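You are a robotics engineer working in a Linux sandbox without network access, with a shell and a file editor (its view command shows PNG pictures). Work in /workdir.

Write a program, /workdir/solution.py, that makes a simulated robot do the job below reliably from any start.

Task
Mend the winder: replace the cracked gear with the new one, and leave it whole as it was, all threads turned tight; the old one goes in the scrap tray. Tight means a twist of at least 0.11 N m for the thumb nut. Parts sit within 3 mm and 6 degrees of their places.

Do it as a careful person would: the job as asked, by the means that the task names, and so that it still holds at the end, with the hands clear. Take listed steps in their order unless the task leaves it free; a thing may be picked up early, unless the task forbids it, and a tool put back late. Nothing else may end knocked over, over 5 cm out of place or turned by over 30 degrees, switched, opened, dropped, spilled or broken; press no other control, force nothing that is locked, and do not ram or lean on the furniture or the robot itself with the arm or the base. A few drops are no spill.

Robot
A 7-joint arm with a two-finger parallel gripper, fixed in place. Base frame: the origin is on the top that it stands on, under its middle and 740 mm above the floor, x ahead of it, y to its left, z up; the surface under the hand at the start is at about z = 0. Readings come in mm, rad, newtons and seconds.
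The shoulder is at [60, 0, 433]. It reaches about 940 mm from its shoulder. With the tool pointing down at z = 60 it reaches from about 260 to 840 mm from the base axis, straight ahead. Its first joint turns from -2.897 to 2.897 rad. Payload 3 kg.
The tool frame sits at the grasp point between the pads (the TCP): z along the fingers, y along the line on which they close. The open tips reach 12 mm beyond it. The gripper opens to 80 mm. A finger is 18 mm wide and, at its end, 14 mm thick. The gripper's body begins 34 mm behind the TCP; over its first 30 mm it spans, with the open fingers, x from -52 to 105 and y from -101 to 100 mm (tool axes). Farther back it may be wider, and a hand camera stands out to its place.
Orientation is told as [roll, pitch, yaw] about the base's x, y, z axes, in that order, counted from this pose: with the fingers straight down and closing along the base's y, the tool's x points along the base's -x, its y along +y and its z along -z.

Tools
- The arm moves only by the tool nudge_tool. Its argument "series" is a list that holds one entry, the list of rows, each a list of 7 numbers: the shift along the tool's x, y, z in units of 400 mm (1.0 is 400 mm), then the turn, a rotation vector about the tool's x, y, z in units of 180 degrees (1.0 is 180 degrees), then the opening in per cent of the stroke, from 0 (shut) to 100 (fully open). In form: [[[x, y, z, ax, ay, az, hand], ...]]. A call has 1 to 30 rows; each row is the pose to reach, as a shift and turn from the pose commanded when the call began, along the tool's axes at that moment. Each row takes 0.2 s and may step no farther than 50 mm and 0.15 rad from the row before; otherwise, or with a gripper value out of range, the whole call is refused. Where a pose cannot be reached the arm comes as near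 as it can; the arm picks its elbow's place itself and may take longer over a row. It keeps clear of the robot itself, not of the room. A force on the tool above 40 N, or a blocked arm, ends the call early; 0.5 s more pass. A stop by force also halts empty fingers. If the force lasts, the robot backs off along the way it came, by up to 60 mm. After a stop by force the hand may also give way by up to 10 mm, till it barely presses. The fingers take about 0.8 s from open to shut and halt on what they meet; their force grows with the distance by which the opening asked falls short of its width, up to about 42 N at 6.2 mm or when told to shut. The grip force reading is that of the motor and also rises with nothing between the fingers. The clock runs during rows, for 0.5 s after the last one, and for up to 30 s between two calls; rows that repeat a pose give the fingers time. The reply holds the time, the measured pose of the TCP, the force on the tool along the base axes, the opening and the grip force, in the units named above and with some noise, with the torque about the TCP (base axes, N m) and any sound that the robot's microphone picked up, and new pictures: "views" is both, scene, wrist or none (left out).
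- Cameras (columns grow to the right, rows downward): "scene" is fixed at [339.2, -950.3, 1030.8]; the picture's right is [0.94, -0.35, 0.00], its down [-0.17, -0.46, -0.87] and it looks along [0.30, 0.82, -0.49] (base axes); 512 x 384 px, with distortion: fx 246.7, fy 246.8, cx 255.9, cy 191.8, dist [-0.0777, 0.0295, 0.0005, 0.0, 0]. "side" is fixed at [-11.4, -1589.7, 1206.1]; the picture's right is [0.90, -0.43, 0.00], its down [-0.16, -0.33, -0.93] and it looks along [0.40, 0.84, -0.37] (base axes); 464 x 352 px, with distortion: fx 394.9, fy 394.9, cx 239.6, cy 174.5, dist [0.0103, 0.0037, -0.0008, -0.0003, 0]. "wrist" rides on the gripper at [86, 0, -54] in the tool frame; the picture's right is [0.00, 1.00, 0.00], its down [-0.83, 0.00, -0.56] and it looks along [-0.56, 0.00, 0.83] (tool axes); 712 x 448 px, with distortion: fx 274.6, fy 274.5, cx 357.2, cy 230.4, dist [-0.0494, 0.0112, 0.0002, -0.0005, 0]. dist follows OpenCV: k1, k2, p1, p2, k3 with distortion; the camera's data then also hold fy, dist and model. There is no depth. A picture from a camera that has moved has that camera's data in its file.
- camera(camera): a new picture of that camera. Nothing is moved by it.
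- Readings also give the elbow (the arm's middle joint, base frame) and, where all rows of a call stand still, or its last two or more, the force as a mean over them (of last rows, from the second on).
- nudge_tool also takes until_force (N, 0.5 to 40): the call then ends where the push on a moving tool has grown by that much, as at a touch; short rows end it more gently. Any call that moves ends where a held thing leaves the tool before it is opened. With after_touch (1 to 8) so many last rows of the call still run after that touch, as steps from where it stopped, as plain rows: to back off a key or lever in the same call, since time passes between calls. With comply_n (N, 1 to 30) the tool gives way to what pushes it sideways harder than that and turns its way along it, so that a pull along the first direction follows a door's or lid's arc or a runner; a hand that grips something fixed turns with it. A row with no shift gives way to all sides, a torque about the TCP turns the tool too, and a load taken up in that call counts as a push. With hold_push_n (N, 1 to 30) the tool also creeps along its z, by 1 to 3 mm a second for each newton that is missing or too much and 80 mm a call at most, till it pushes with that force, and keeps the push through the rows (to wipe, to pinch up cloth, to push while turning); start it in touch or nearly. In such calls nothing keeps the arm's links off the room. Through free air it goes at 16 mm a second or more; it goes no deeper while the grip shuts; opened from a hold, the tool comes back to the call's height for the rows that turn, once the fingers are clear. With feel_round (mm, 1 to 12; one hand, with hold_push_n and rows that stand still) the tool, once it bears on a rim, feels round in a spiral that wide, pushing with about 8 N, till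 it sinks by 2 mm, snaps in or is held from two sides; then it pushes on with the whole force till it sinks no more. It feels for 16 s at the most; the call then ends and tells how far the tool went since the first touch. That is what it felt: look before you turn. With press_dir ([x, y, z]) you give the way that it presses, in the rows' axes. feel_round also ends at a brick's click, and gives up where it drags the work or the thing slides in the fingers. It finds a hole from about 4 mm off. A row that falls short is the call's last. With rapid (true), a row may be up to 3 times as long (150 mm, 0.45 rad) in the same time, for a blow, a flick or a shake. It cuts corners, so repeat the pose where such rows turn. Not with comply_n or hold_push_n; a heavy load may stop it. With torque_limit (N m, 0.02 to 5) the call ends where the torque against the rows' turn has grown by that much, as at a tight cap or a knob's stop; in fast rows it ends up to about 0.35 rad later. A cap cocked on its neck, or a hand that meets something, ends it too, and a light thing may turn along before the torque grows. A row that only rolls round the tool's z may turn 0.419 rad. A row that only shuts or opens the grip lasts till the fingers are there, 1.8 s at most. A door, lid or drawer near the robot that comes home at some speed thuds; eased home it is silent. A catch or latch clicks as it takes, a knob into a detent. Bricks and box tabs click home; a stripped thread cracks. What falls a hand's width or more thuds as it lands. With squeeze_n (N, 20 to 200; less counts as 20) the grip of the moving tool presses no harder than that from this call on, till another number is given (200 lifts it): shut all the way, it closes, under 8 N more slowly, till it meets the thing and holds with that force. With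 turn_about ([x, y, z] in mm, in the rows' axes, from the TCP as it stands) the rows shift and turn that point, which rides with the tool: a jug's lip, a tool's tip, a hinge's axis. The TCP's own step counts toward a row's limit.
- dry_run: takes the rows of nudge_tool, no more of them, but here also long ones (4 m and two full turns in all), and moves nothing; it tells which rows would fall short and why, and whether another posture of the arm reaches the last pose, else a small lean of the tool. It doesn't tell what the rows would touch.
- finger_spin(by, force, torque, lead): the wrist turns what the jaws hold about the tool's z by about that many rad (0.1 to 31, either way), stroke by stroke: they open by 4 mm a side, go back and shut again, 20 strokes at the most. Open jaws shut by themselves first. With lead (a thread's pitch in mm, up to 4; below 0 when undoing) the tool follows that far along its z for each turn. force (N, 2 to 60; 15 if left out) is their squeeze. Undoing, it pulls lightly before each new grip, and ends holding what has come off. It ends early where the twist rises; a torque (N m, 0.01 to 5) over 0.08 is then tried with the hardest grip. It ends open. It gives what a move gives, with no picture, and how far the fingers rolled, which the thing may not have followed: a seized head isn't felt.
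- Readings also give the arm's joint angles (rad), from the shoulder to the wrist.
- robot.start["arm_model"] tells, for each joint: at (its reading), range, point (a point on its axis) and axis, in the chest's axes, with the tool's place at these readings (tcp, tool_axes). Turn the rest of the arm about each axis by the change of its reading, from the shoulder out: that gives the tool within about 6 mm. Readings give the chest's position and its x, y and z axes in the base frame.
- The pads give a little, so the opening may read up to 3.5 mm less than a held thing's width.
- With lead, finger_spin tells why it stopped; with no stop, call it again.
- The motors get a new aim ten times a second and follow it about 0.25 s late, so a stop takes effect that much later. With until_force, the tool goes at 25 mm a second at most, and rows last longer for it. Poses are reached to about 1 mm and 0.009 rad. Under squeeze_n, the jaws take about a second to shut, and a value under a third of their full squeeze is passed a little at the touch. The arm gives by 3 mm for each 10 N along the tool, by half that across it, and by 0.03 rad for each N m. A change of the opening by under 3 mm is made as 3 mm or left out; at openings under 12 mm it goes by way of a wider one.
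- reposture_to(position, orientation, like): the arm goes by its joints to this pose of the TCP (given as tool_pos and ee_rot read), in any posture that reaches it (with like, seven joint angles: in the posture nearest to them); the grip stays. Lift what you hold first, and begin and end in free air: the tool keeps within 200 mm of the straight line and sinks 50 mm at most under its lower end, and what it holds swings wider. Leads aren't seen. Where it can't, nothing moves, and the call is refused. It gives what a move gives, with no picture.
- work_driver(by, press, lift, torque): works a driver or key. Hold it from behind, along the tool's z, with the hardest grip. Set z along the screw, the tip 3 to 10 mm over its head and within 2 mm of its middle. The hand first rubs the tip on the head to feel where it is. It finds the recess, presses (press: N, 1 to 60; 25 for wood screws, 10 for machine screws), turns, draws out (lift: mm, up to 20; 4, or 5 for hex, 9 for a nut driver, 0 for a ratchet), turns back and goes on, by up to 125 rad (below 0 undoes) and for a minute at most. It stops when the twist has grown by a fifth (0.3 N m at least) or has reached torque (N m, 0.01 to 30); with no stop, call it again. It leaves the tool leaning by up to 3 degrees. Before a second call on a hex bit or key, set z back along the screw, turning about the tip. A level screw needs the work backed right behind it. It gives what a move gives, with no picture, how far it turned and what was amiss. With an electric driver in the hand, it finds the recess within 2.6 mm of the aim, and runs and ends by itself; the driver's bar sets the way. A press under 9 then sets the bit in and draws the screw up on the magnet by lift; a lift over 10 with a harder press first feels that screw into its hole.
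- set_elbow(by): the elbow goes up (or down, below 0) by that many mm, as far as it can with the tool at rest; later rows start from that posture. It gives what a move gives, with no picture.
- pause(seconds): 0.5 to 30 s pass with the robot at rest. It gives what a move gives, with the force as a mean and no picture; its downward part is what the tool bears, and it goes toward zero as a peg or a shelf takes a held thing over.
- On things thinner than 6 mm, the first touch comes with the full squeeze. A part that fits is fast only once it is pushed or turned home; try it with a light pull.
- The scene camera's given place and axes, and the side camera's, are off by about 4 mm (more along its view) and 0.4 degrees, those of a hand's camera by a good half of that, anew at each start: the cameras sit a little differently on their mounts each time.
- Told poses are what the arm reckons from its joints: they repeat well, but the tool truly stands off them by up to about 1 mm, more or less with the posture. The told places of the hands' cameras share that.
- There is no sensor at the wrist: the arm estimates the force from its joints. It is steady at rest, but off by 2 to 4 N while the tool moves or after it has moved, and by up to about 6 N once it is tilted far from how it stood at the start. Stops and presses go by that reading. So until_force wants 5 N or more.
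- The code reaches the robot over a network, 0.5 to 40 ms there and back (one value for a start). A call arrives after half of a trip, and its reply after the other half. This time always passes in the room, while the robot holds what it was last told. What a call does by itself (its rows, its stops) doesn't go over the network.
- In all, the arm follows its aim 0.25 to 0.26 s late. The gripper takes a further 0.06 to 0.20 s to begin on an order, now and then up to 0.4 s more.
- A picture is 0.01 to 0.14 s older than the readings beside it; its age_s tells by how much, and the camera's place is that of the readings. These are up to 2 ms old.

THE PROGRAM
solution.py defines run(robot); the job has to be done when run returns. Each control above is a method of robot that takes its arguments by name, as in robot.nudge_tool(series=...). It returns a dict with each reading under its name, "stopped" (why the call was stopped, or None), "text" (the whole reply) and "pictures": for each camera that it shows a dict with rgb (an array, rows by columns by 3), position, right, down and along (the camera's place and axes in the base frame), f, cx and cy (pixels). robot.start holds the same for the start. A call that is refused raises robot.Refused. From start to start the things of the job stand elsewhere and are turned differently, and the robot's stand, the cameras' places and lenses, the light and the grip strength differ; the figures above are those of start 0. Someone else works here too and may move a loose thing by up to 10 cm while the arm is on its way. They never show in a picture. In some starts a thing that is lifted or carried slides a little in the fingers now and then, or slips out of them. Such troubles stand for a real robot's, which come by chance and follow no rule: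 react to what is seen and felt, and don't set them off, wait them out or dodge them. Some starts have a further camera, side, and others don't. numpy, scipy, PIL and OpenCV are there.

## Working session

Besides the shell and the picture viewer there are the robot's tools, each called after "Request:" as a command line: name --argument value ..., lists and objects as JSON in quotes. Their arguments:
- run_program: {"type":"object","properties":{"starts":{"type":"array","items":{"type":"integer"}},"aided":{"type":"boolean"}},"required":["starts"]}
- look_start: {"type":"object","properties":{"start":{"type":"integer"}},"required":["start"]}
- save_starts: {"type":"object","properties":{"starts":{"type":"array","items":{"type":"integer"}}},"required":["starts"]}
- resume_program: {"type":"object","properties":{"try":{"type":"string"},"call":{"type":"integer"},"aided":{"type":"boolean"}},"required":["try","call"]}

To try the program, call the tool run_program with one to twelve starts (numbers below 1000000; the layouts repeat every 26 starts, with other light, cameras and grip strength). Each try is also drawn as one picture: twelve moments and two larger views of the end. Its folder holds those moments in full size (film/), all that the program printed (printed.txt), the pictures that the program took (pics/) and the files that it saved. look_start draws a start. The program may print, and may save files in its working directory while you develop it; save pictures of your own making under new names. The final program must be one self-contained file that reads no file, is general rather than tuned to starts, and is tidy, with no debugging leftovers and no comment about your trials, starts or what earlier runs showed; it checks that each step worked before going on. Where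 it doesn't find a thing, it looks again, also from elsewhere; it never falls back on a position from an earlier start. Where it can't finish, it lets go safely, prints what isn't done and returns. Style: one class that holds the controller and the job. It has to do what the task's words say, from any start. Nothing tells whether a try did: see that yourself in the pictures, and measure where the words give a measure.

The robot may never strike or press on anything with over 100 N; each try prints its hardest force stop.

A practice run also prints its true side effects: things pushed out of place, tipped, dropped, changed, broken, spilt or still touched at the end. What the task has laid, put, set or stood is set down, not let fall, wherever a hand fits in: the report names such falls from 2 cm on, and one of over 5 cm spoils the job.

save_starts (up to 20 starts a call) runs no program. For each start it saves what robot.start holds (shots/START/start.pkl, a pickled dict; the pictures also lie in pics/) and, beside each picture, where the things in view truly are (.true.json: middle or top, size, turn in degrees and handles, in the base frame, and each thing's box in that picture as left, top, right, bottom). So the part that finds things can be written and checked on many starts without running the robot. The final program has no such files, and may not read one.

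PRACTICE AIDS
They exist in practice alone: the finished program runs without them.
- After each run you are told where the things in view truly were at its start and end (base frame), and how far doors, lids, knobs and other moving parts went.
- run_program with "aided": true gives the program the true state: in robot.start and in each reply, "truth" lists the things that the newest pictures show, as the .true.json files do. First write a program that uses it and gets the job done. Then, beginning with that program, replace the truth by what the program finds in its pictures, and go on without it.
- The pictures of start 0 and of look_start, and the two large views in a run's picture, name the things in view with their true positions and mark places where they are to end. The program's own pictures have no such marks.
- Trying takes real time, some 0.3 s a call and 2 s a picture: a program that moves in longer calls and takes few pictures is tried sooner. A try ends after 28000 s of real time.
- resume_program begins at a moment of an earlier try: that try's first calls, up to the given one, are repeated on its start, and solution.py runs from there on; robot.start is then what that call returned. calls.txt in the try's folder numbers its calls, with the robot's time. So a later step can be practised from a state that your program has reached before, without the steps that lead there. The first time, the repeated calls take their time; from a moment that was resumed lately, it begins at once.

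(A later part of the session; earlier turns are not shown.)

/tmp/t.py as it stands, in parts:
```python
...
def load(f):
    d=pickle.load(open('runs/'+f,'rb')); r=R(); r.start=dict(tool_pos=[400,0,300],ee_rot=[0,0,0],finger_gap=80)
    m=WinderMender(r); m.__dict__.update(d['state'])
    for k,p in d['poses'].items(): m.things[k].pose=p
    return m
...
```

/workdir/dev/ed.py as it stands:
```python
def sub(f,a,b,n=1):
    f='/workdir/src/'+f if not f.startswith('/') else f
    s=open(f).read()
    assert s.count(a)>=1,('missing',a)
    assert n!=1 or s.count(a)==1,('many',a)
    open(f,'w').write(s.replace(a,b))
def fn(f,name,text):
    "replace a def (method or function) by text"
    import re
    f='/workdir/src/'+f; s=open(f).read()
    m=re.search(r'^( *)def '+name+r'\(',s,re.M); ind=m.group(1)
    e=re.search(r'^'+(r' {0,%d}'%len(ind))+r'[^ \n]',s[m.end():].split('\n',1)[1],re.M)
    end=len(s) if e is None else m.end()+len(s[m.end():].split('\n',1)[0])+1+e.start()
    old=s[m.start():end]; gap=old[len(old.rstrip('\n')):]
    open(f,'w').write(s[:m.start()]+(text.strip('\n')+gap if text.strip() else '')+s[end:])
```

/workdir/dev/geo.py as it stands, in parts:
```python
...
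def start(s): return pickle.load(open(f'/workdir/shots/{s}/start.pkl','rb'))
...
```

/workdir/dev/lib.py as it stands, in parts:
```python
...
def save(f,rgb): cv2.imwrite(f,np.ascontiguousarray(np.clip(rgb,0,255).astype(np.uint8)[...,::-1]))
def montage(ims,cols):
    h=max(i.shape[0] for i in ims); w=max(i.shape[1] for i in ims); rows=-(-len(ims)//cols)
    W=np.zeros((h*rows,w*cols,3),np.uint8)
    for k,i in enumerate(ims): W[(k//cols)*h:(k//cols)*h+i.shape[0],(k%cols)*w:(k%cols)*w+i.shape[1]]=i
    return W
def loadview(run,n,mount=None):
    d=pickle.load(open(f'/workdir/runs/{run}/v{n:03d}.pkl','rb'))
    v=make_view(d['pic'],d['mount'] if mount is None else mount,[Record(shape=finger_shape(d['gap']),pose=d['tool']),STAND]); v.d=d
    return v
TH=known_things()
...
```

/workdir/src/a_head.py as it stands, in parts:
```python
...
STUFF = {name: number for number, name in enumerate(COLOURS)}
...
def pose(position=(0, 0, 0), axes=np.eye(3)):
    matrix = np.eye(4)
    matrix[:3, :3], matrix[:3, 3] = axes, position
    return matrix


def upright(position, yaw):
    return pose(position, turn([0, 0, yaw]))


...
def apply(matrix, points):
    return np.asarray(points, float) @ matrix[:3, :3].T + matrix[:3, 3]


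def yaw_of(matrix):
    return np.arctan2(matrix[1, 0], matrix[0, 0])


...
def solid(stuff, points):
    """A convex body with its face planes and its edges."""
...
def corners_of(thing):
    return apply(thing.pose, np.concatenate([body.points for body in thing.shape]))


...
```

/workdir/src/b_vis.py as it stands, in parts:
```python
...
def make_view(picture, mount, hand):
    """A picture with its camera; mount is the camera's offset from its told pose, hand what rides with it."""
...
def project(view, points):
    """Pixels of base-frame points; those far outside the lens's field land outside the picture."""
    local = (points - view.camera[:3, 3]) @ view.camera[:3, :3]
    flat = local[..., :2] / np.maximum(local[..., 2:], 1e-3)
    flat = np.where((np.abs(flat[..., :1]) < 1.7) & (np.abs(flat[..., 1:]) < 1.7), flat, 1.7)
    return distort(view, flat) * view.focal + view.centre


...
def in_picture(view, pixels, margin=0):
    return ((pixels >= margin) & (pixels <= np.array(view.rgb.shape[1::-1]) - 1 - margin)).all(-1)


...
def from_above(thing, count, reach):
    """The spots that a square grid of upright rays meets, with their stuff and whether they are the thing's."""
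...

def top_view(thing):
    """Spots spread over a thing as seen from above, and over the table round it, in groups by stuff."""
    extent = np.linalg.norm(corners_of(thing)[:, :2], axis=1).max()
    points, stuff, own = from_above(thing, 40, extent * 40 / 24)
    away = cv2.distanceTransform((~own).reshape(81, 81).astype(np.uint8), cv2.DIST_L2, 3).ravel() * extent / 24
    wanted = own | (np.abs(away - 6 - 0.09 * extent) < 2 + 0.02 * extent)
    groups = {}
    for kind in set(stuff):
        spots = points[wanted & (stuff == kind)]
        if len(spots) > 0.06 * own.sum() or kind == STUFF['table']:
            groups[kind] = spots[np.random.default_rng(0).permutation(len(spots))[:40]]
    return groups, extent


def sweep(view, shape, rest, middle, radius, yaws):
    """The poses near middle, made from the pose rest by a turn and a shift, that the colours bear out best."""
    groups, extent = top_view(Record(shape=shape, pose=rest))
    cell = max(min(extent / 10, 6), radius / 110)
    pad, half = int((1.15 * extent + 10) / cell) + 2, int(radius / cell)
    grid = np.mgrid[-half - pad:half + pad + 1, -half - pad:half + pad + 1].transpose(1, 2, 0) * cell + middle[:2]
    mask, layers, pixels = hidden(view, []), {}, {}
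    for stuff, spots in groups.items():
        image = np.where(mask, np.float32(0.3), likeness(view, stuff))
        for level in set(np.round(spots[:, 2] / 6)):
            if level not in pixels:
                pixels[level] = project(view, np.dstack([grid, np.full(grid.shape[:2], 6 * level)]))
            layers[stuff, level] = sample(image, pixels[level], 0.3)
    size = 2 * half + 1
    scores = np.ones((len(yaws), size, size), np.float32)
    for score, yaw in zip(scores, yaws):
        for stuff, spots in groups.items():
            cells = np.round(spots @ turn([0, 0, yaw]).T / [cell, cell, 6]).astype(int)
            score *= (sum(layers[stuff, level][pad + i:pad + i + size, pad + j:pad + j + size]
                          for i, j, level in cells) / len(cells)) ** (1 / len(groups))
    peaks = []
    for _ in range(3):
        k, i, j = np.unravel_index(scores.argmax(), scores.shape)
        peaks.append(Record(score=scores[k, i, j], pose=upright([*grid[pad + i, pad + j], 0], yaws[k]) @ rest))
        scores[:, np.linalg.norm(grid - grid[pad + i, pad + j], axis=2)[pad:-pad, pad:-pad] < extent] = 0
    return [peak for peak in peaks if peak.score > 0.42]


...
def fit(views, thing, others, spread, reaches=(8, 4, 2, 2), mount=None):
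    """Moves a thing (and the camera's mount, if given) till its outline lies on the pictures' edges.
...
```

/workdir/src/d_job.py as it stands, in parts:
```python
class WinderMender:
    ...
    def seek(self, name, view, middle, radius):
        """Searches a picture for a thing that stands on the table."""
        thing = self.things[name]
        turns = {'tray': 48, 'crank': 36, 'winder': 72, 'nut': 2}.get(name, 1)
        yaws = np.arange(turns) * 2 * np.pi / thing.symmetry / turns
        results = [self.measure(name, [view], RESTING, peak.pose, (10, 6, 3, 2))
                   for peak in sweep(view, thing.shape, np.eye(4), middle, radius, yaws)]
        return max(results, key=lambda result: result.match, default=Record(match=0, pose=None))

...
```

View /tmp/a.png

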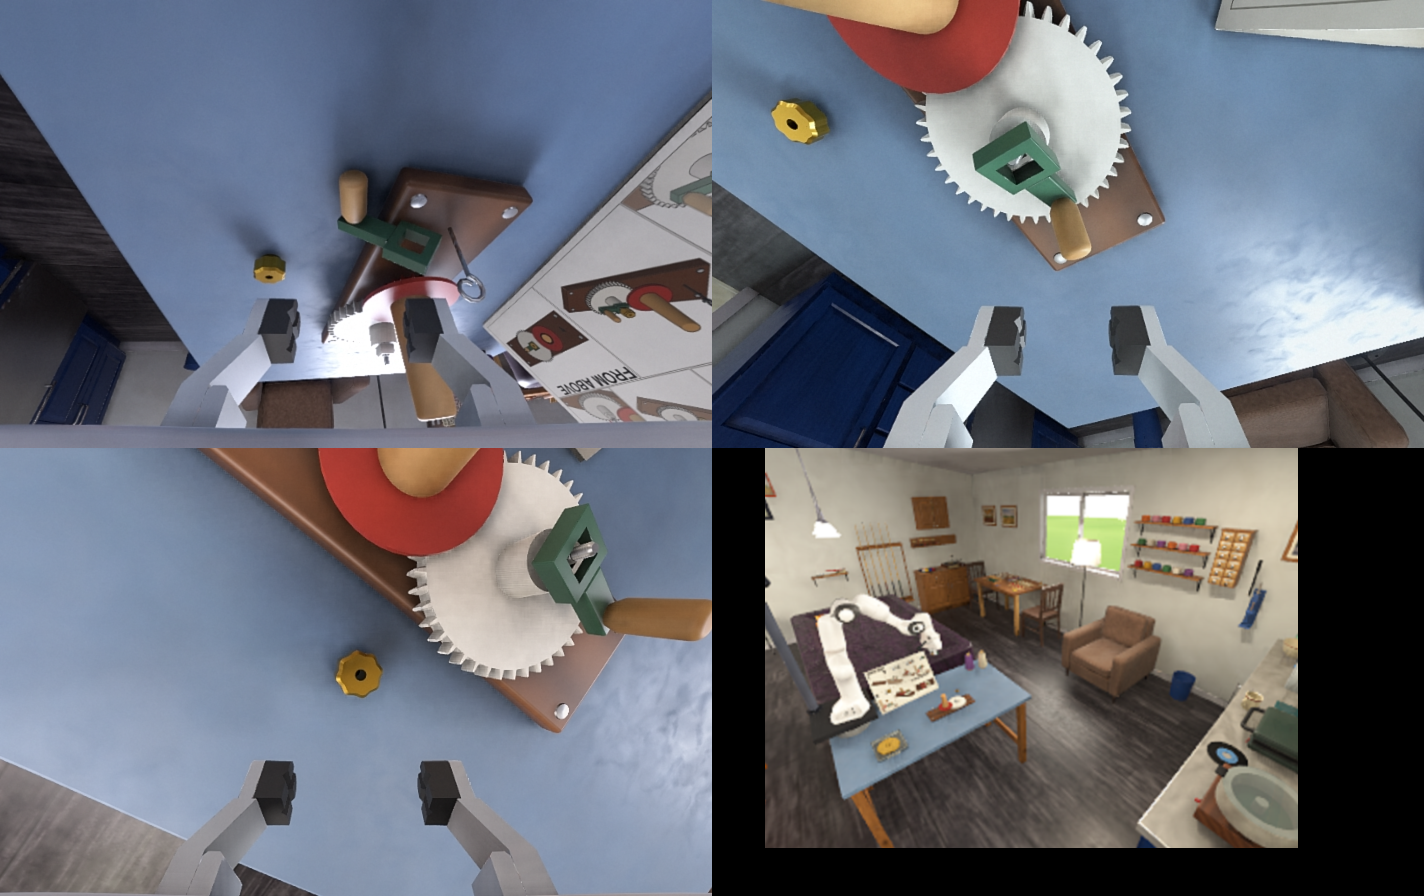

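```bash
cd /workdir && for r in 032_start7 035_start4 035_start5; do echo == $r; grep -B2 "leant" runs/$r/log.txt | cut -c1-260; done; cat dev/maps.py; python - <<'E'
import json,glob
for s in range(26):
    T={}
    for f in glob.glob(f'/workdir/shots/{s}/**/*.true.json',recursive=True):
        d=json.load(open(f)); d=d if isinstance(d,list) else d.get('things',d)
        for t in d: T.setdefault(t['name'],t)
    print(s,*[f"{n[:4]} {[round(x) for x in T[n].get('centre',T[n].get('middle',T[n].get('top')))[:2]]} {T[n].get('yaw',T[n].get('turn'))}" for n in ('cracked gear','new gear','leaflet','scrap tray') if n in T])
E
```

```text
== 032_start7
[159 t241]   travel [689.54  -0.17 128.22  -0.01  -0.     0.22] q [-0.18  0.85  0.02  1.59 -0.05  0.69 -0.19]
[160 t241]   measure bobbin v160 0.94 (740.9,-115.6,32.6 y22.7 t0.4) moved [-0.14  0.13  0.48] true [741.0, -116.0, 89.0] y18.0 t0
   [162] nudge_tool {'until_force': 6} STOP tool_pos: [741.7, -115.7, 102.0] | force: [0.5, 0.5, -1.1] | the forearm leant on something, up to 24 N | stopped in row 7: the arm was blocked (forearm on something outside); the commanded pose is now the measured o
== 035_start4
[187 t292]   travel [680.     0.77 200.    -0.     0.15   0.  ] q [ 0.61  0.78  0.2   1.5  -0.17  1.03  0.09]
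[189 t294]   measure new gear v189 0.81 (654.5,580.9,-0.1 y2.5 t0.1) moved [0.06 3.35 0.17] true [654.0, 581.0, 22.0] y20.0 t0
   [194] nudge_tool {} STOP tool_pos: [638.9, 540.0, 107.7] | force: [0.4, -0.1, 0.8] | the forearm leant on something, up to 18 N | stopped in row 7: the arm was blocked; the commanded pose is now the measured one
--
[205 t314]   travel [790.83   0.75  70.65   0.    -0.2    0.02] q [ 0.63  1.26  0.18  1.07 -0.26  0.63  0.09]
[206 t314]   measure new gear v206 0.71 (653.9,580.3,0.5 y2.5 t0.1) moved [-0.57 -0.56  0.44] true [654.0, 581.0, 22.0] y20.0 t0
   [208] nudge_tool {'until_force': 6} STOP tool_pos: [637.7, 541.1, 25.3] | force: [-1.0, -0.9, 1.9] | the forearm leant on something, up to 5 N | stopped in row 11: the force on the tool changed by as much as was asked; the commanded pose now lies on the row
== 035_start5
[197 t302]   measure new gear v197 0.82 (856.7,-274.7,0.4 y4.2 t0.1) moved [-0.35  0.19  0.63] true [856.0, -275.0, 22.0] y139.0 t0
   [199] nudge_tool {'until_force': 6} STOP tool_pos: [842.4, -233.8, 27.1] | force: [0.3, -1.9, -1.6] | stopped in row 11: the force on the tool changed by as much as was asked; the commanded pose now lies on the row's line, as far along as the tool got
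   [201] nudge_tool {'hold_push_n': 6, 'press_dir': [0.345714378327842, 0.0009383396374040495, 0.9383393246241569]} STOP tool_pos: [798.1, -106.1, 27.0] | force: [1.1, -0.6, -2.8] | the forearm leant on something, up to 15 N | stopped in row 15: the arm was bl
exec(open('/workdir/dev/lib.py').read())
import glob
def rebuild(run,k=1):
    d=pickle.load(open(f'/workdir/runs/{run}/state0.pkl','rb'))
    m=WinderMender.__new__(WinderMender); m.__dict__.update(d['state']); m.things=known_things()
    for n,p in d['poses'].items(): m.things[n].pose=p
    views=[loadview(run,int(f[-7:-4])) for f in sorted(glob.glob(f'/workdir/runs/{run}/v*.pkl')) if int(f[-7:-4])<=d['n']]
    m.chart_table(views); t,c=m.table,m.clutter
    d=pickle.load(open(f'/workdir/runs/{run}/state{k}.pkl','rb')); m.__dict__.update(d['state']); m.table,m.clutter=t,c
    for n,p in d['poses'].items(): m.things[n].pose=p
    m.reply={'finger_gap':40}
    return m
def mapim(run,k=4):
    m=rebuild(run,1)
    for n in ('nut','crank','bobbin'): m.held=n; m.things[n].pose=m.free_places(n)[0]
    m.held=None
    h=height_map(m.placed()+[STAND])
    im=np.zeros((*h.shape,3)); im[m.table]=(60,80,130)
    c=m.clutter; im[c>0]=np.stack([c[c>0]*.7+55,c[c>0]*.3,c[c>0]*0],1); im[h>0]=(0,200,0)
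    def line(path,col):
        for p in paced(path,10):
            i,j=cells_of(from_polar(p)[:3,3]); im[i-1:i+1,j-1:j+1]=col
    def hp(p,z): return hand_pose([*p[:2,3],z],bearing_of(p[:3,3]))
    t=time.time()
    m.tool=hp(m.things['tray'].pose,100); r=m.route(hp(m.things['new gear'].pose,90)); line(r,(255,255,255)); z1=r[:,2].max()
    for a,b,n in ((m.seats['new gear'],m.things['tray'].pose,'cracked gear'),(m.things['new gear'].pose,m.seats['new gear'],'new gear')):
        m.held=n; m.tool=hp(a,110 if n[0]=='c' else 45); m.in_hand=pose([0,0,26],DOWN); r=m.route(hp(b,60 if n[0]=='c' else 110)); line(r,(255,255,0)); print(run,z1.round(),n,r[:,2].max().round(),time.time()-t)
    im=np.ascontiguousarray(im[::-1,::-1][20:400,30:520]).astype(np.uint8)
    cv2.putText(im,run,(5,15),0,.5,(255,255,255),1)
    return im
if __name__=='__main__':
    save('/tmp/a.png',montage([mapim(r) for r in sys.argv[1:]],2))
0 crac [548, 251] 45.0 new  [681, 446] -62.0 leaf [312, 340] 34.0 scra [269, -141] 45.0
1 crac [615, -160] 0.0 new  [828, -272] 103.0 leaf [409, 79] -1.0 scra [140, -240] 0.0
2 crac [615, -260] 0.0 new  [865, -208] -8.0 scra [140, -340] 0.0
3 crac [477, 251] 45.0 new  [686, 351] -174.0 leaf [291, 399] 41.0 scra [198, -141] 45.0
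4 crac [548, 322] 45.0 new  [654, 581] 20.0 scra [269, -71] 45.0
5 crac [615, -160] 0.0 new  [856, -275] 139.0 leaf [420, 44] 0.0 scra [140, -240] 0.0
6 crac [565, -210] 0.0 new  [809, -286] -114.0 scra [90, -290] 0.0
7 crac [615, -260] 0.0 new  [828, -373] 154.0 leaf [424, -38] -5.0 scra [140, -340] 0.0
8 crac [300, 103] -135.0 new  [170, -174] 160.0 scra [580, 495] -135.0
9 crac [477, 180] 45.0 new  [745, 391] 45.0 scra [198, -212] 45.0
10 crac [515, -260] 0.0 new  [776, -344] -44.0 scra [40, -340] 0.0
11 crac [300, 103] -135.0 new  [236, -133] -56.0 leaf [659, 73] -123.0 scra [580, 495] -135.0
12 crac [615, -160] 0.0 new  [836, -276] -80.0 leaf [368, 86] 2.0 scra [140, -240] 0.0
13 crac [513, 216] 45.0 new  [773, 285] -46.0 scra [233, -177] 45.0
14 crac [515, -260] 0.0 new  [826, -259] 43.0 leaf [402, -54] -1.0 scra [40, -340] 0.0
15 crac [615, -160] 0.0 new  [831, -240] -81.0 leaf [409, 84] 7.0 scra [140, -240] 0.0
16 crac [565, -260] 0.0 new  [827, -294] -86.0 leaf [510, 3] 1.0 scra [90, -340] 0.0
17 crac [210, 565] 90.0 new  [308, 784] 113.0 leaf [-49, 426] 106.0 scra [290, 90] 90.0
18 crac [615, -160] 0.0 new  [852, -232] 106.0 scra [140, -240] 0.0
19 crac [565, -260] 0.0 new  [802, -201] 24.0 leaf [482, -14] 2.0 scra [90, -340] 0.0
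20 crac [210, 465] 90.0 new  [221, 752] -36.0 leaf [-30, 455] 75.0 scra [290, -10] 90.0
21 crac [565, -160] 0.0 new  [847, -182] 164.0 leaf [435, 79] 9.0 scra [90, -240] 0.0
22 crac [515, -260] 0.0 new  [738, -199] 140.0 scra [40, -340] 0.0
23 crac [615, -260] 0.0 new  [811, -380] 64.0 scra [140, -340] 0.0
24 crac [548, 251] 45.0 new  [776, 327] 82.0 leaf [299, 366] 48.0 scra [269, -141] 45.0
25 crac [210, 515] 90.0 new  [333, 738] -89.0 leaf [-71, 430] 93.0 scra [290, 40] 90.0
```

```bash
cd /workdir && python - <<'E'
import json,glob,collections
c=collections.Counter()
for f in glob.glob('/workdir/shots/*/**/*.true.json',recursive=True):
    d=json.load(open(f)); d=d if isinstance(d,list) else d.get('things',d)
    for t in d:
        if t['name'] not in ('bobbin','crank','thumb nut','cracked gear','new gear'): c[t['name'],tuple(t.get('size',[]))]+=1
print(c)
E
cat > /tmp/t2.py <<'E'
import sys,glob; sys.path.insert(0,'dev')
from lib import *
ims=[]
for run in ['035_start4','035_start23','032_start11']:
    d=pickle.load(open(f'runs/{run}/state0.pkl','rb'))
    ns=[int(f[-7:-4]) for f in sorted(glob.glob(f'runs/{run}/v*.pkl')) if int(f[-7:-4])<=d['n']]
    print(run,ns)
    for n in (ns+ns[-1:]*5)[:5]: ims.append(cv2.resize(loadview(run,n).d['pic']['rgb'],None,fx=.45,fy=.45,interpolation=cv2.INTER_AREA))
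save('/tmp/a.png',montage(ims,5))
E
python /tmp/t2.py
```

```text
Counter({('scrap tray', (160.0, 160.0)): 138, ('leaflet', (420.0, 193.0, 265.0)): 93, ('scrap tray', (170.0, 170.0, 22.0)): 51, ('weaving cone', (79.0, 79.0, 150.0)): 9})
035_start4 [5, 9, 14, 18]
035_start23 [5, 9, 13, 17]
032_start11 [5, 8, 13, 16, 20, 24, 28]
```

View /tmp/a.png

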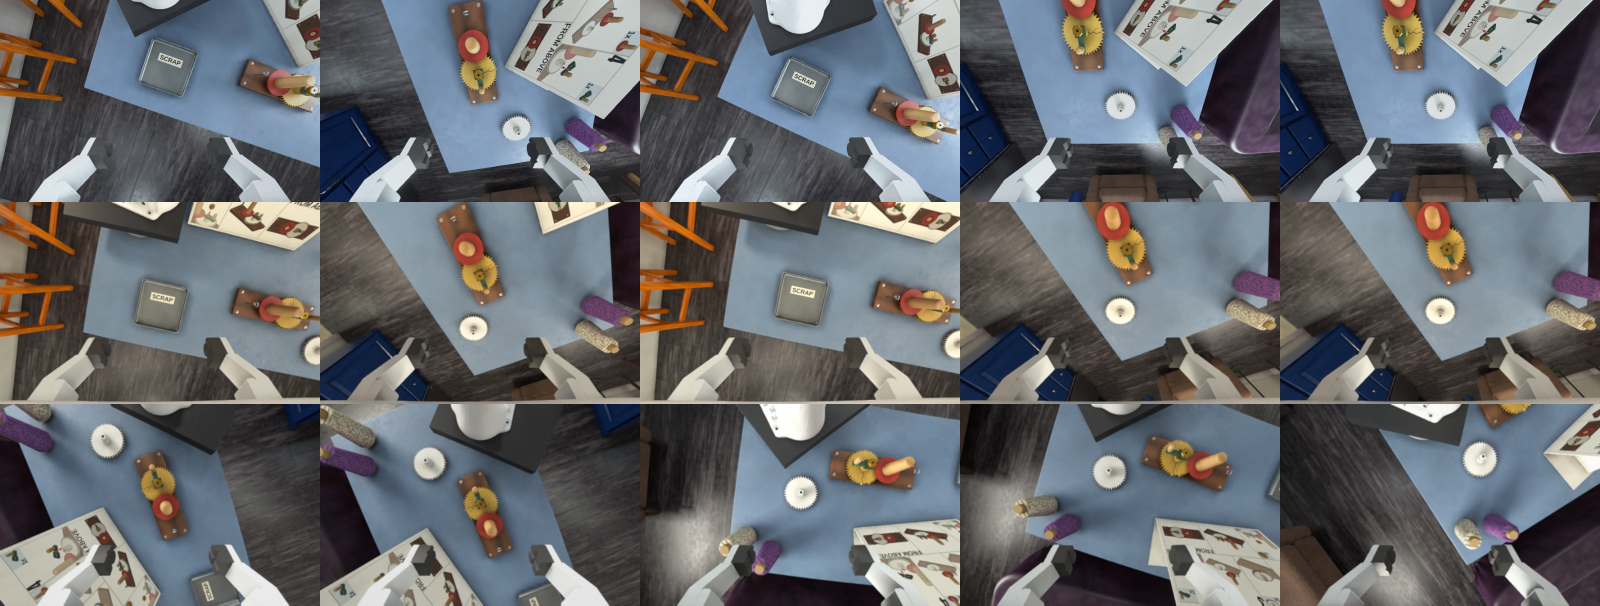

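```bash
cd /workdir && cat > /tmp/t2.py <<'E'
import sys,glob; sys.path.insert(0,'dev')
from lib import *
ims=[]
for run,n,c,yaw in [('035_start4',18,(244,468),11),('032_start11',24,(659,73),-123),('032_start11',28,(659,73),-123),('035_start23',9,(380,89),4)]:
    v=loadview(run,n); im=v.d['pic']['rgb'].copy(); P=upright([*c,0],np.radians(yaw))
    def line(a,b,col):
        px=project(v,apply(P,np.linspace(a,b,40))); 
        for q in px:
            if in_picture(v,q): cv2.circle(im,tuple(np.round(q).astype(int)),1,col,-1)
    for x in (-210,210):
        line((x,-96,0),(x,38,265),(255,0,0)); line((x,96,0),(x,38,265),(0,255,0)); line((x,-96,0),(x,0,265),(255,255,0))
    line((-210,-96,0),(210,-96,0),(255,0,0)); line((-210,38,265),(210,38,265),(255,0,0))
    ims.append(im)
save('/tmp/a.png',montage(ims,2))
E
python /tmp/t2.py
```

```text
(no output)
```

View /tmp/a.png

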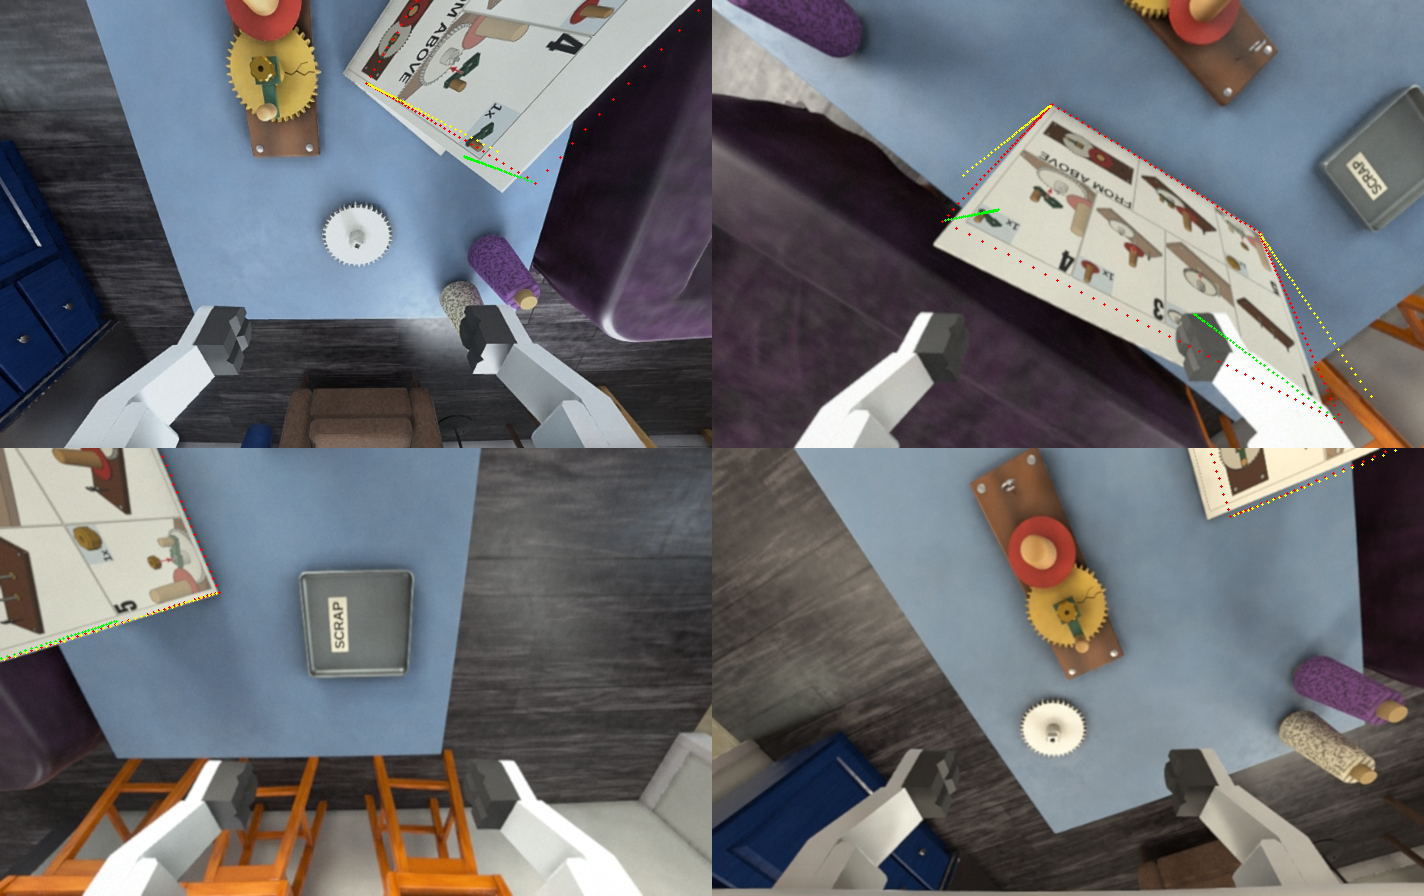

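```bash
cd /workdir && cat > /tmp/t3.py <<'E'
import sys,glob; sys.path.insert(0,'dev')
from lib import *
def views_of(run,k=0):
    d=pickle.load(open(f'runs/{run}/state{k}.pkl','rb'))
    return [loadview(run,int(f[-7:-4])) for f in sorted(glob.glob(f'runs/{run}/v*.pkl')) if int(f[-7:-4])<=d['n']],d
def truth(run):
    for f in sorted(glob.glob(f'runs/{run}/v*.pkl'))[:14]:
        for t in pickle.load(open(f,'rb'))['truth'] or []:
            if t['name']=='leaflet': return t['centre'],t['yaw']
def leaf(top=57,h=265):
    return [solid('white',[(x,y,z) for x in (-210,210) for y,z in ((-96,0),(-96,2),(top,h),(top+3,h),(-92,0))])]
if __name__=='__main__':
  vs,d=views_of('032_start11',1); c,y=truth('032_start11')
  for top in (45,52,57,62,70):
    r=fit(vs,Record(shape=leaf(top),pose=upright([*c[:2],0],np.radians(y))),[],(6,6,.1,.001,.001,.1)); print(top,r.match,r.found,r.pose[:3,3],np.degrees(yaw_of(r.pose)))
  for run in ['032_start11','032_start20','032_start7','032_start8','033_start1','033_start3','035_start5','035_start23','035_start4','035_start17']:
    vs,d=views_of(run); t=time.time(); res=[]
    others=[Record(shape=TH[n].shape,pose=p) for n,p in d['poses'].items() if p is not None]
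    for v in vs:
        for p in sweep(v,leaf(),np.eye(4),v.camera[:3,3],550,np.arange(72)*np.pi/36):
            r=fit(vs,Record(shape=leaf(),pose=p.pose),others,(30,30,.1,.001,.001,.2),(30,20,10,5,2)); res.append((r.match*r.found,r.match,p.score,r.pose))
    res.sort(key=lambda r:-r[0])
    print(run,truth(run),len(res),[f'{a:.0f} {b:.2f} {s:.2f} {P[:2,3].round()} {np.degrees(yaw_of(P)):.0f}' for a,b,s,P in res[:2]],round(time.time()-t))
E
python /tmp/t3.py
```

```text
45 0.59744467705375 748.0696133006776 [661.97  72.53   0.15] -122.60989520942154
52 0.6375395870085162 798.7924803741716 [661.57  72.01   0.16] -122.68325614628445
57 0.5573575610576975 697.2080542732181 [661.39  71.67   0.14] -122.86568104468846
62 0.5341302705825196 669.2593367760873 [661.49  71.69   0.07] -122.72091366368637
70 0.5043362724710974 632.8150911494668 [661.5   71.69   0.08] -122.67560582740252
032_start11 ([659.0, 73.0, 133.0], -123.0) 21 ['327 0.61 0.66 [661.  73.] -123', '78 0.28 0.58 [599. -22.] -123'] 6
032_start20 ([-30.0, 455.0, 133.0], 75.0) 12 ['44 0.28 0.64 [-20. 498.] 76', '15 0.21 0.61 [-80. 323.] -1'] 2
032_start7 ([424.0, -38.0, 133.0], -5.0) 12 ['161 0.54 0.59 [421. -41.] -5', '7 0.15 0.56 [ 123. -340.] 90'] 2
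032_start8 ([651.0, 109.0, 133.0], -135.0) 15 ['253 0.64 0.54 [649. 110.] -135', '219 0.59 0.51 [649. 110.] -135'] 3
033_start1 ([409.0, 79.0, 133.0], -1.0) 15 ['55 0.34 0.54 [544. 163.] 82', '55 0.34 0.54 [544. 163.] 82'] 3
033_start3 ([291.0, 399.0, 133.0], 41.0) 12 ['118 0.54 0.60 [290. 399.] 41', '52 0.29 0.55 [376. 217.] -139'] 2
035_start5 ([420.0, 44.0, 133.0], 0.0) 12 ['368 0.88 0.64 [423.  44.] -0', '69 0.39 0.57 [578.  44.] -0'] 2
035_start23 ([379.0, 72.0, 133.0], 0.0) 12 ['9 0.15 0.63 [460. -85.] -172', '7 0.12 0.64 [497. -94.] -174'] 2
035_start4 ([264.0, 455.0, 133.0], 7.0) 12 ['33 0.30 0.51 [267. 462.] 3', '25 0.26 0.59 [361. 551.] 99'] 2
035_start17 ([-49.0, 426.0, 133.0], 106.0) 18 ['64 0.29 0.58 [-87. 578.] 106', '63 0.29 0.50 [-86. 577.] 106'] 5
```

```bash
cd /workdir && cat > /tmp/t4.py <<'E'
import sys,glob; sys.path.insert(0,'dev'); sys.path.insert(0,'/tmp')
from t3 import *
ims=[]
for s in list(range(0,26,2))+[11,17,25]:
    st=pickle.load(open(f'shots/{s}/start.pkl','rb')); tr=None
    for f in glob.glob(f'shots/{s}/**/*.true.json',recursive=True):
        d=json.load(open(f)); d=d if isinstance(d,list) else d.get('things',d)
        for t in d:
            if t['name']=='leaflet': tr=(t.get('centre',t.get('middle'))[:2],t.get('yaw'))
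    v=make_view(st['pictures']['scene'],np.eye(4),[]); res=[]
    for p in sweep(v,leaf(52),np.eye(4),np.array([300,100,0.]),600,np.arange(72)*np.pi/36):
        r=fit([v],Record(shape=leaf(52),pose=p.pose),[],(30,30,.1,.001,.001,.2),(6,4,2,2)); res.append((r.match*r.found,r.match,p.score,r.pose))
    res.sort(key=lambda r:-r[0])
    print(s,tr,[f'{a:.0f} {b:.2f} {s:.2f} {P[:2,3].round()} {np.degrees(yaw_of(P)):.0f}' for a,b,s,P in res[:2]])
    ims.append(cv2.resize(v.rgb.clip(0,255).astype(np.uint8),None,fx=.7,fy=.7,interpolation=cv2.INTER_AREA))
save('/tmp/a.png',montage(ims,4))
E
python /tmp/t4.py
```

```text
0 ([312.0, 340.0], 34.0) ['7 0.36 0.69 [331. 233.] -113', '7 0.36 0.63 [454. 429.] -122']
2 None ['8 0.35 0.67 [103. -95.] 174', '3 0.22 0.73 [338. -50.] -156']
4 None ['92 0.80 0.60 [261. 457.] 8', '3 0.18 0.48 [ -25. -286.] 18']
6 None ['5 0.25 0.66 [378. -49.] -152', '2 0.13 0.71 [ 117. -264.] -130']
8 None ['4 0.24 0.71 [697. 498.] -67', '4 0.25 0.64 [ 109. -134.] -64']
10 None ['12 0.46 0.68 [ 494. -176.] -180', '10 0.42 0.68 [103.  44.] -143']
12 ([368.0, 86.0], 2.0) ['6 0.29 0.67 [418. -15.] -146', '6 0.26 0.61 [163. -57.] 179']
14 ([402.0, -54.0], -1.0) ['9 0.37 0.65 [ 441. -228.] 179', '3 0.21 0.68 [70. 62.] -106']
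16 ([510.0, 3.0], 1.0) ['4 0.24 0.73 [426. -94.] -148', '2 0.15 0.60 [ 193. -320.] -132']
18 None ['9 0.42 0.42 [ 540. -194.] -178', '6 0.29 0.47 [157. -33.] 177']
20 ([-30.0, 455.0], 75.0) ['7 0.35 0.62 [ 61. 525.] -95', '5 0.29 0.62 [215. 379.] -127']
22 None ['7 0.33 0.75 [353. -92.] -157', '4 0.27 0.70 [565. -33.] -160']
24 ([299.0, 366.0], 48.0) ['9 0.40 0.60 [487. 133.] -170', '5 0.30 0.65 [131.  46.] -130']
11 ([659.0, 73.0], -123.0) ['7 0.33 0.75 [619. 158.] 69', '5 0.32 0.68 [561. -90.] 99']
17 ([-49.0, 426.0], 106.0) ['10 0.36 0.63 [ 77. 112.] -99', '10 0.40 0.64 [-42. 553.] -63']
25 ([-71.0, 430.0], 93.0) ['10 0.40 0.68 [-14. 551.] -72', '6 0.29 0.67 [85. 52.] -109']
```

View /tmp/a.png

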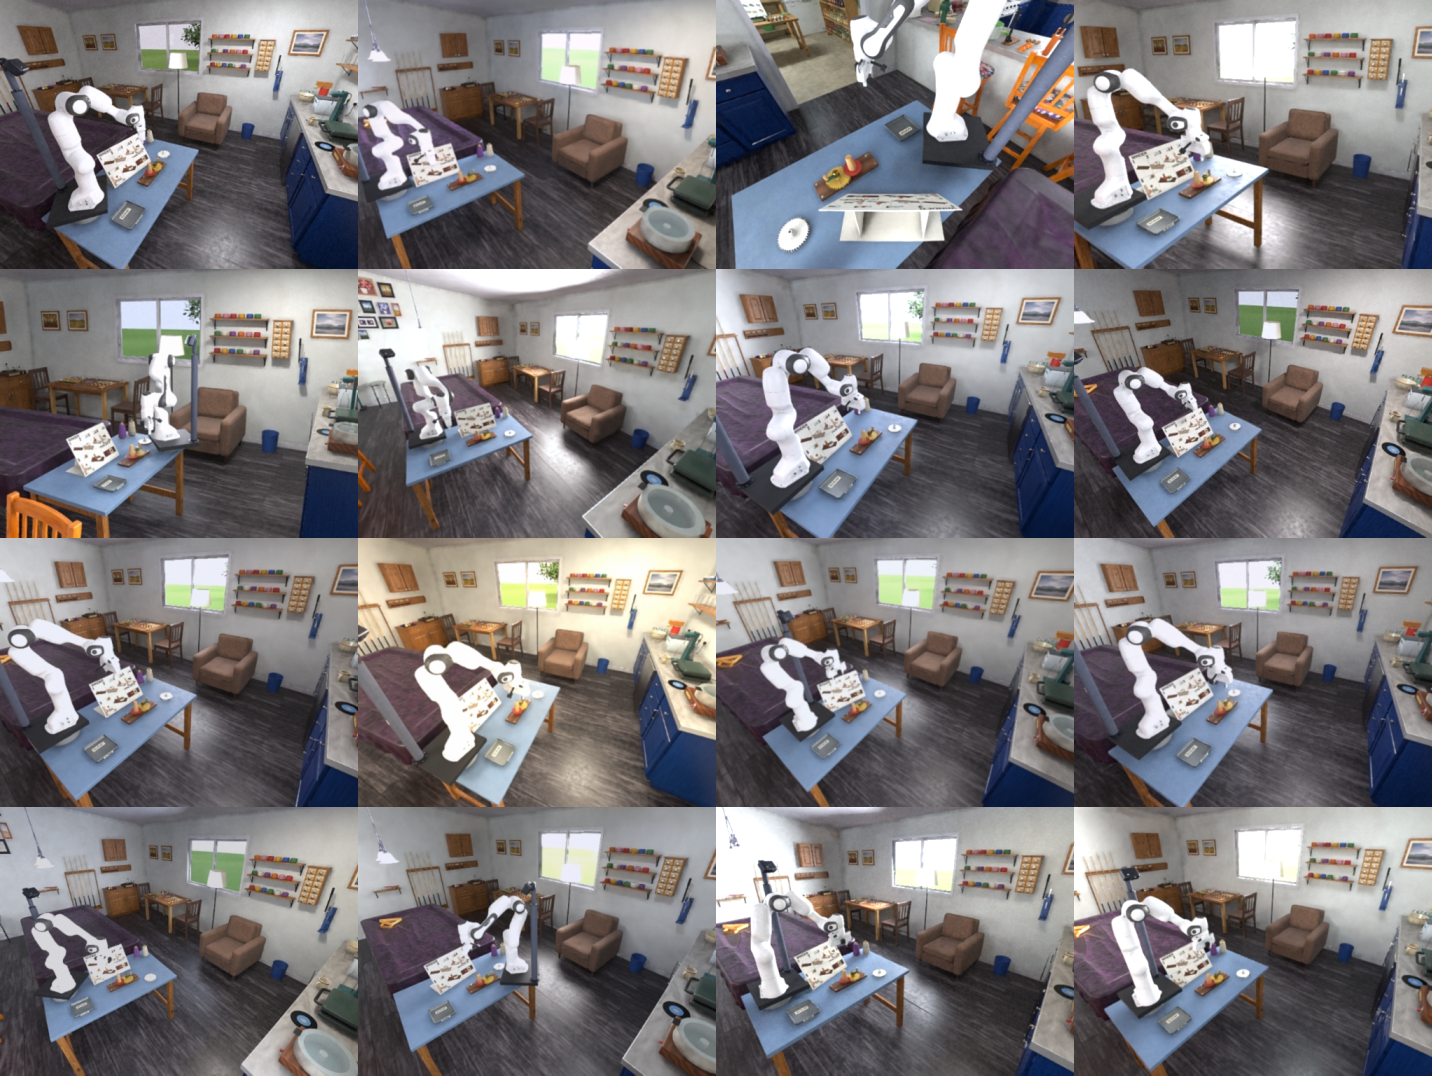

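```bash
cd /workdir && grep -n "sweep(\|top_view(" src/*.py && cat > /tmp/e.py <<'E'
import sys; sys.path.insert(0,'dev')
from ed import *
fn('b_vis.py','top_view','''
def top_view(shape):
    """Marks for a standing shape: spots spread over it as seen from above, and over the table round it, by stuff."""
    thing = Record(shape=shape, pose=np.eye(4))
    extent = np.linalg.norm(corners_of(thing)[:, :2], axis=1).max()
    points, stuff, own = from_above(thing, 40, extent * 40 / 24)
    away = cv2.distanceTransform((~own).reshape(81, 81).astype(np.uint8), cv2.DIST_L2, 3).ravel() * extent / 24
    wanted = own | (np.abs(away - 6 - 0.09 * extent) < 2 + 0.02 * extent)
    marks = {}
    for kind in set(stuff):
        spots = points[wanted & (stuff == kind)]
        if len(spots) > 0.06 * own.sum() or kind == STUFF['table']:
            marks[kind] = spots[np.random.default_rng(0).permutation(len(spots))[:40]]
    return marks
''')
sub('b_vis.py','''def sweep(view, shape, rest, middle, radius, yaws):
    """The poses near middle, made from the pose rest by a turn and a shift, that the colours bear out best."""
    groups, extent = top_view(Record(shape=shape, pose=rest))
    cell = max(min(extent / 10, 6), radius / 110)
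    pad, half = int((1.15 * extent + 10) / cell) + 2, int(radius / cell)
''','''def sweep(view, marks, middle, radius, yaws):
    """The standing poses near middle in which the picture has the colours that a thing's marks ask for."""
    extent = np.linalg.norm(np.concatenate(list(marks.values()))[:, :2], axis=1).max()
    cell = max(min(extent / 14, 6), radius / 110)
    pad, half = int(extent / cell) + 2, int(radius / cell)
''')
sub('b_vis.py','in groups.items():','in marks.items():',2)
sub('b_vis.py','** (1 / len(groups))','** (1 / len(marks))')
sub('b_vis.py','yaws[k]) @ rest))','yaws[k])))')
sub('b_vis.py','[pad:-pad, pad:-pad] < extent] = 0','[pad:-pad, pad:-pad] < 0.75 * extent] = 0')
sub('d_job.py','sweep(view, thing.shape, np.eye(4), middle, radius, yaws)','sweep(view, top_view(thing.shape), middle, radius, yaws)')
E
python /tmp/e.py; cat > /tmp/t4.py <<'E'
import sys,glob; sys.path.insert(0,'dev'); sys.path.insert(0,'/tmp')
from t3 import *
def marks():
    along=np.linspace(-200,200,15)
    face=[(x,-96+0.56*z,z) for z in (12,255) for x in along]+[(x,-96+0.56*z,z) for z in (12,36,60,120,180) for x in (-200,200)]
    table=[(x,-110,0) for x in along]+[(x,y,0) for x in (-228,228) for y in (-110,-96,-80)]
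    return {STUFF['white']:np.array(face),STUFF['table']:np.array(table,float)}
for run in ['032_start11','032_start20','032_start7','032_start8','033_start1','033_start3','035_start5','035_start23','035_start4','035_start17']:
    vs,d=views_of(run); t=time.time(); res=[]
    others=[Record(shape=TH[n].shape,pose=p) for n,p in d['poses'].items() if p is not None]
    for v in vs:
        for p in sweep(v,marks(),v.camera[:3,3],600,np.arange(120)*np.pi/60):
            r=fit(vs,Record(shape=leaf(52),pose=p.pose),others,(30,30,.1,.001,.001,.2),(20,10,5,3,2)); res.append((r.match*r.found,r.match,p.score,r.pose))
    res.sort(key=lambda r:-r[0])
    print(run,truth(run),len(res),[f'{a:.0f} {b:.2f} {s:.2f} {P[:2,3].round()} {np.degrees(yaw_of(P)):.0f}' for a,b,s,P in res[:2]],round(time.time()-t))
E
python /tmp/t4.py
```

```text
src/b_vis.py:126:def top_view(thing):
src/b_vis.py:140:def sweep(view, shape, rest, middle, radius, yaws):
src/b_vis.py:142:    groups, extent = top_view(Record(shape=shape, pose=rest))
src/d_job.py:210:                   for peak in sweep(view, thing.shape, np.eye(4), middle, radius, yaws)]
032_start11 ([659.0, 73.0, 133.0], -123.0) 21 ['472 0.74 0.81 [662.  72.] -123', '471 0.74 0.57 [662.  72.] -123'] 6
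032_start20 ([-30.0, 455.0, 133.0], 75.0) 12 ['480 0.92 0.70 [-32. 457.] 75', '480 0.92 0.73 [-32. 457.] 75'] 2
032_start7 ([424.0, -38.0, 133.0], -5.0) 12 ['308 0.75 0.81 [422. -38.] -5', '308 0.75 0.73 [422. -38.] -5'] 2
032_start8 ([651.0, 109.0, 133.0], -135.0) 15 ['273 0.67 0.62 [651. 109.] -135', '273 0.67 0.75 [651. 109.] -135'] 3
033_start1 ([409.0, 79.0, 133.0], -1.0) 15 ['187 0.61 0.51 [408.  81.] -1', '187 0.61 0.51 [408.  81.] -1'] 3
033_start3 ([291.0, 399.0, 133.0], 41.0) 12 ['275 0.83 0.73 [290. 399.] 41', '275 0.83 0.65 [290. 399.] 41'] 2
035_start5 ([420.0, 44.0, 133.0], 0.0) 12 ['352 0.86 0.57 [424.  45.] -0', '298 0.79 0.73 [423.  46.] -1'] 2
035_start23 ([379.0, 72.0, 133.0], 0.0) 12 ['149 0.81 0.70 [375.  75.] 1', '149 0.81 0.70 [375.  75.] 1'] 2
035_start4 ([264.0, 455.0, 133.0], 7.0) 12 ['91 0.50 0.49 [ 485. -226.] -135', '45 0.30 0.55 [437. 475.] 8'] 2
035_start17 ([-49.0, 426.0, 133.0], 106.0) 18 ['298 0.68 0.54 [-43. 424.] 106', '297 0.68 0.61 [-43. 424.] 106'] 4
```

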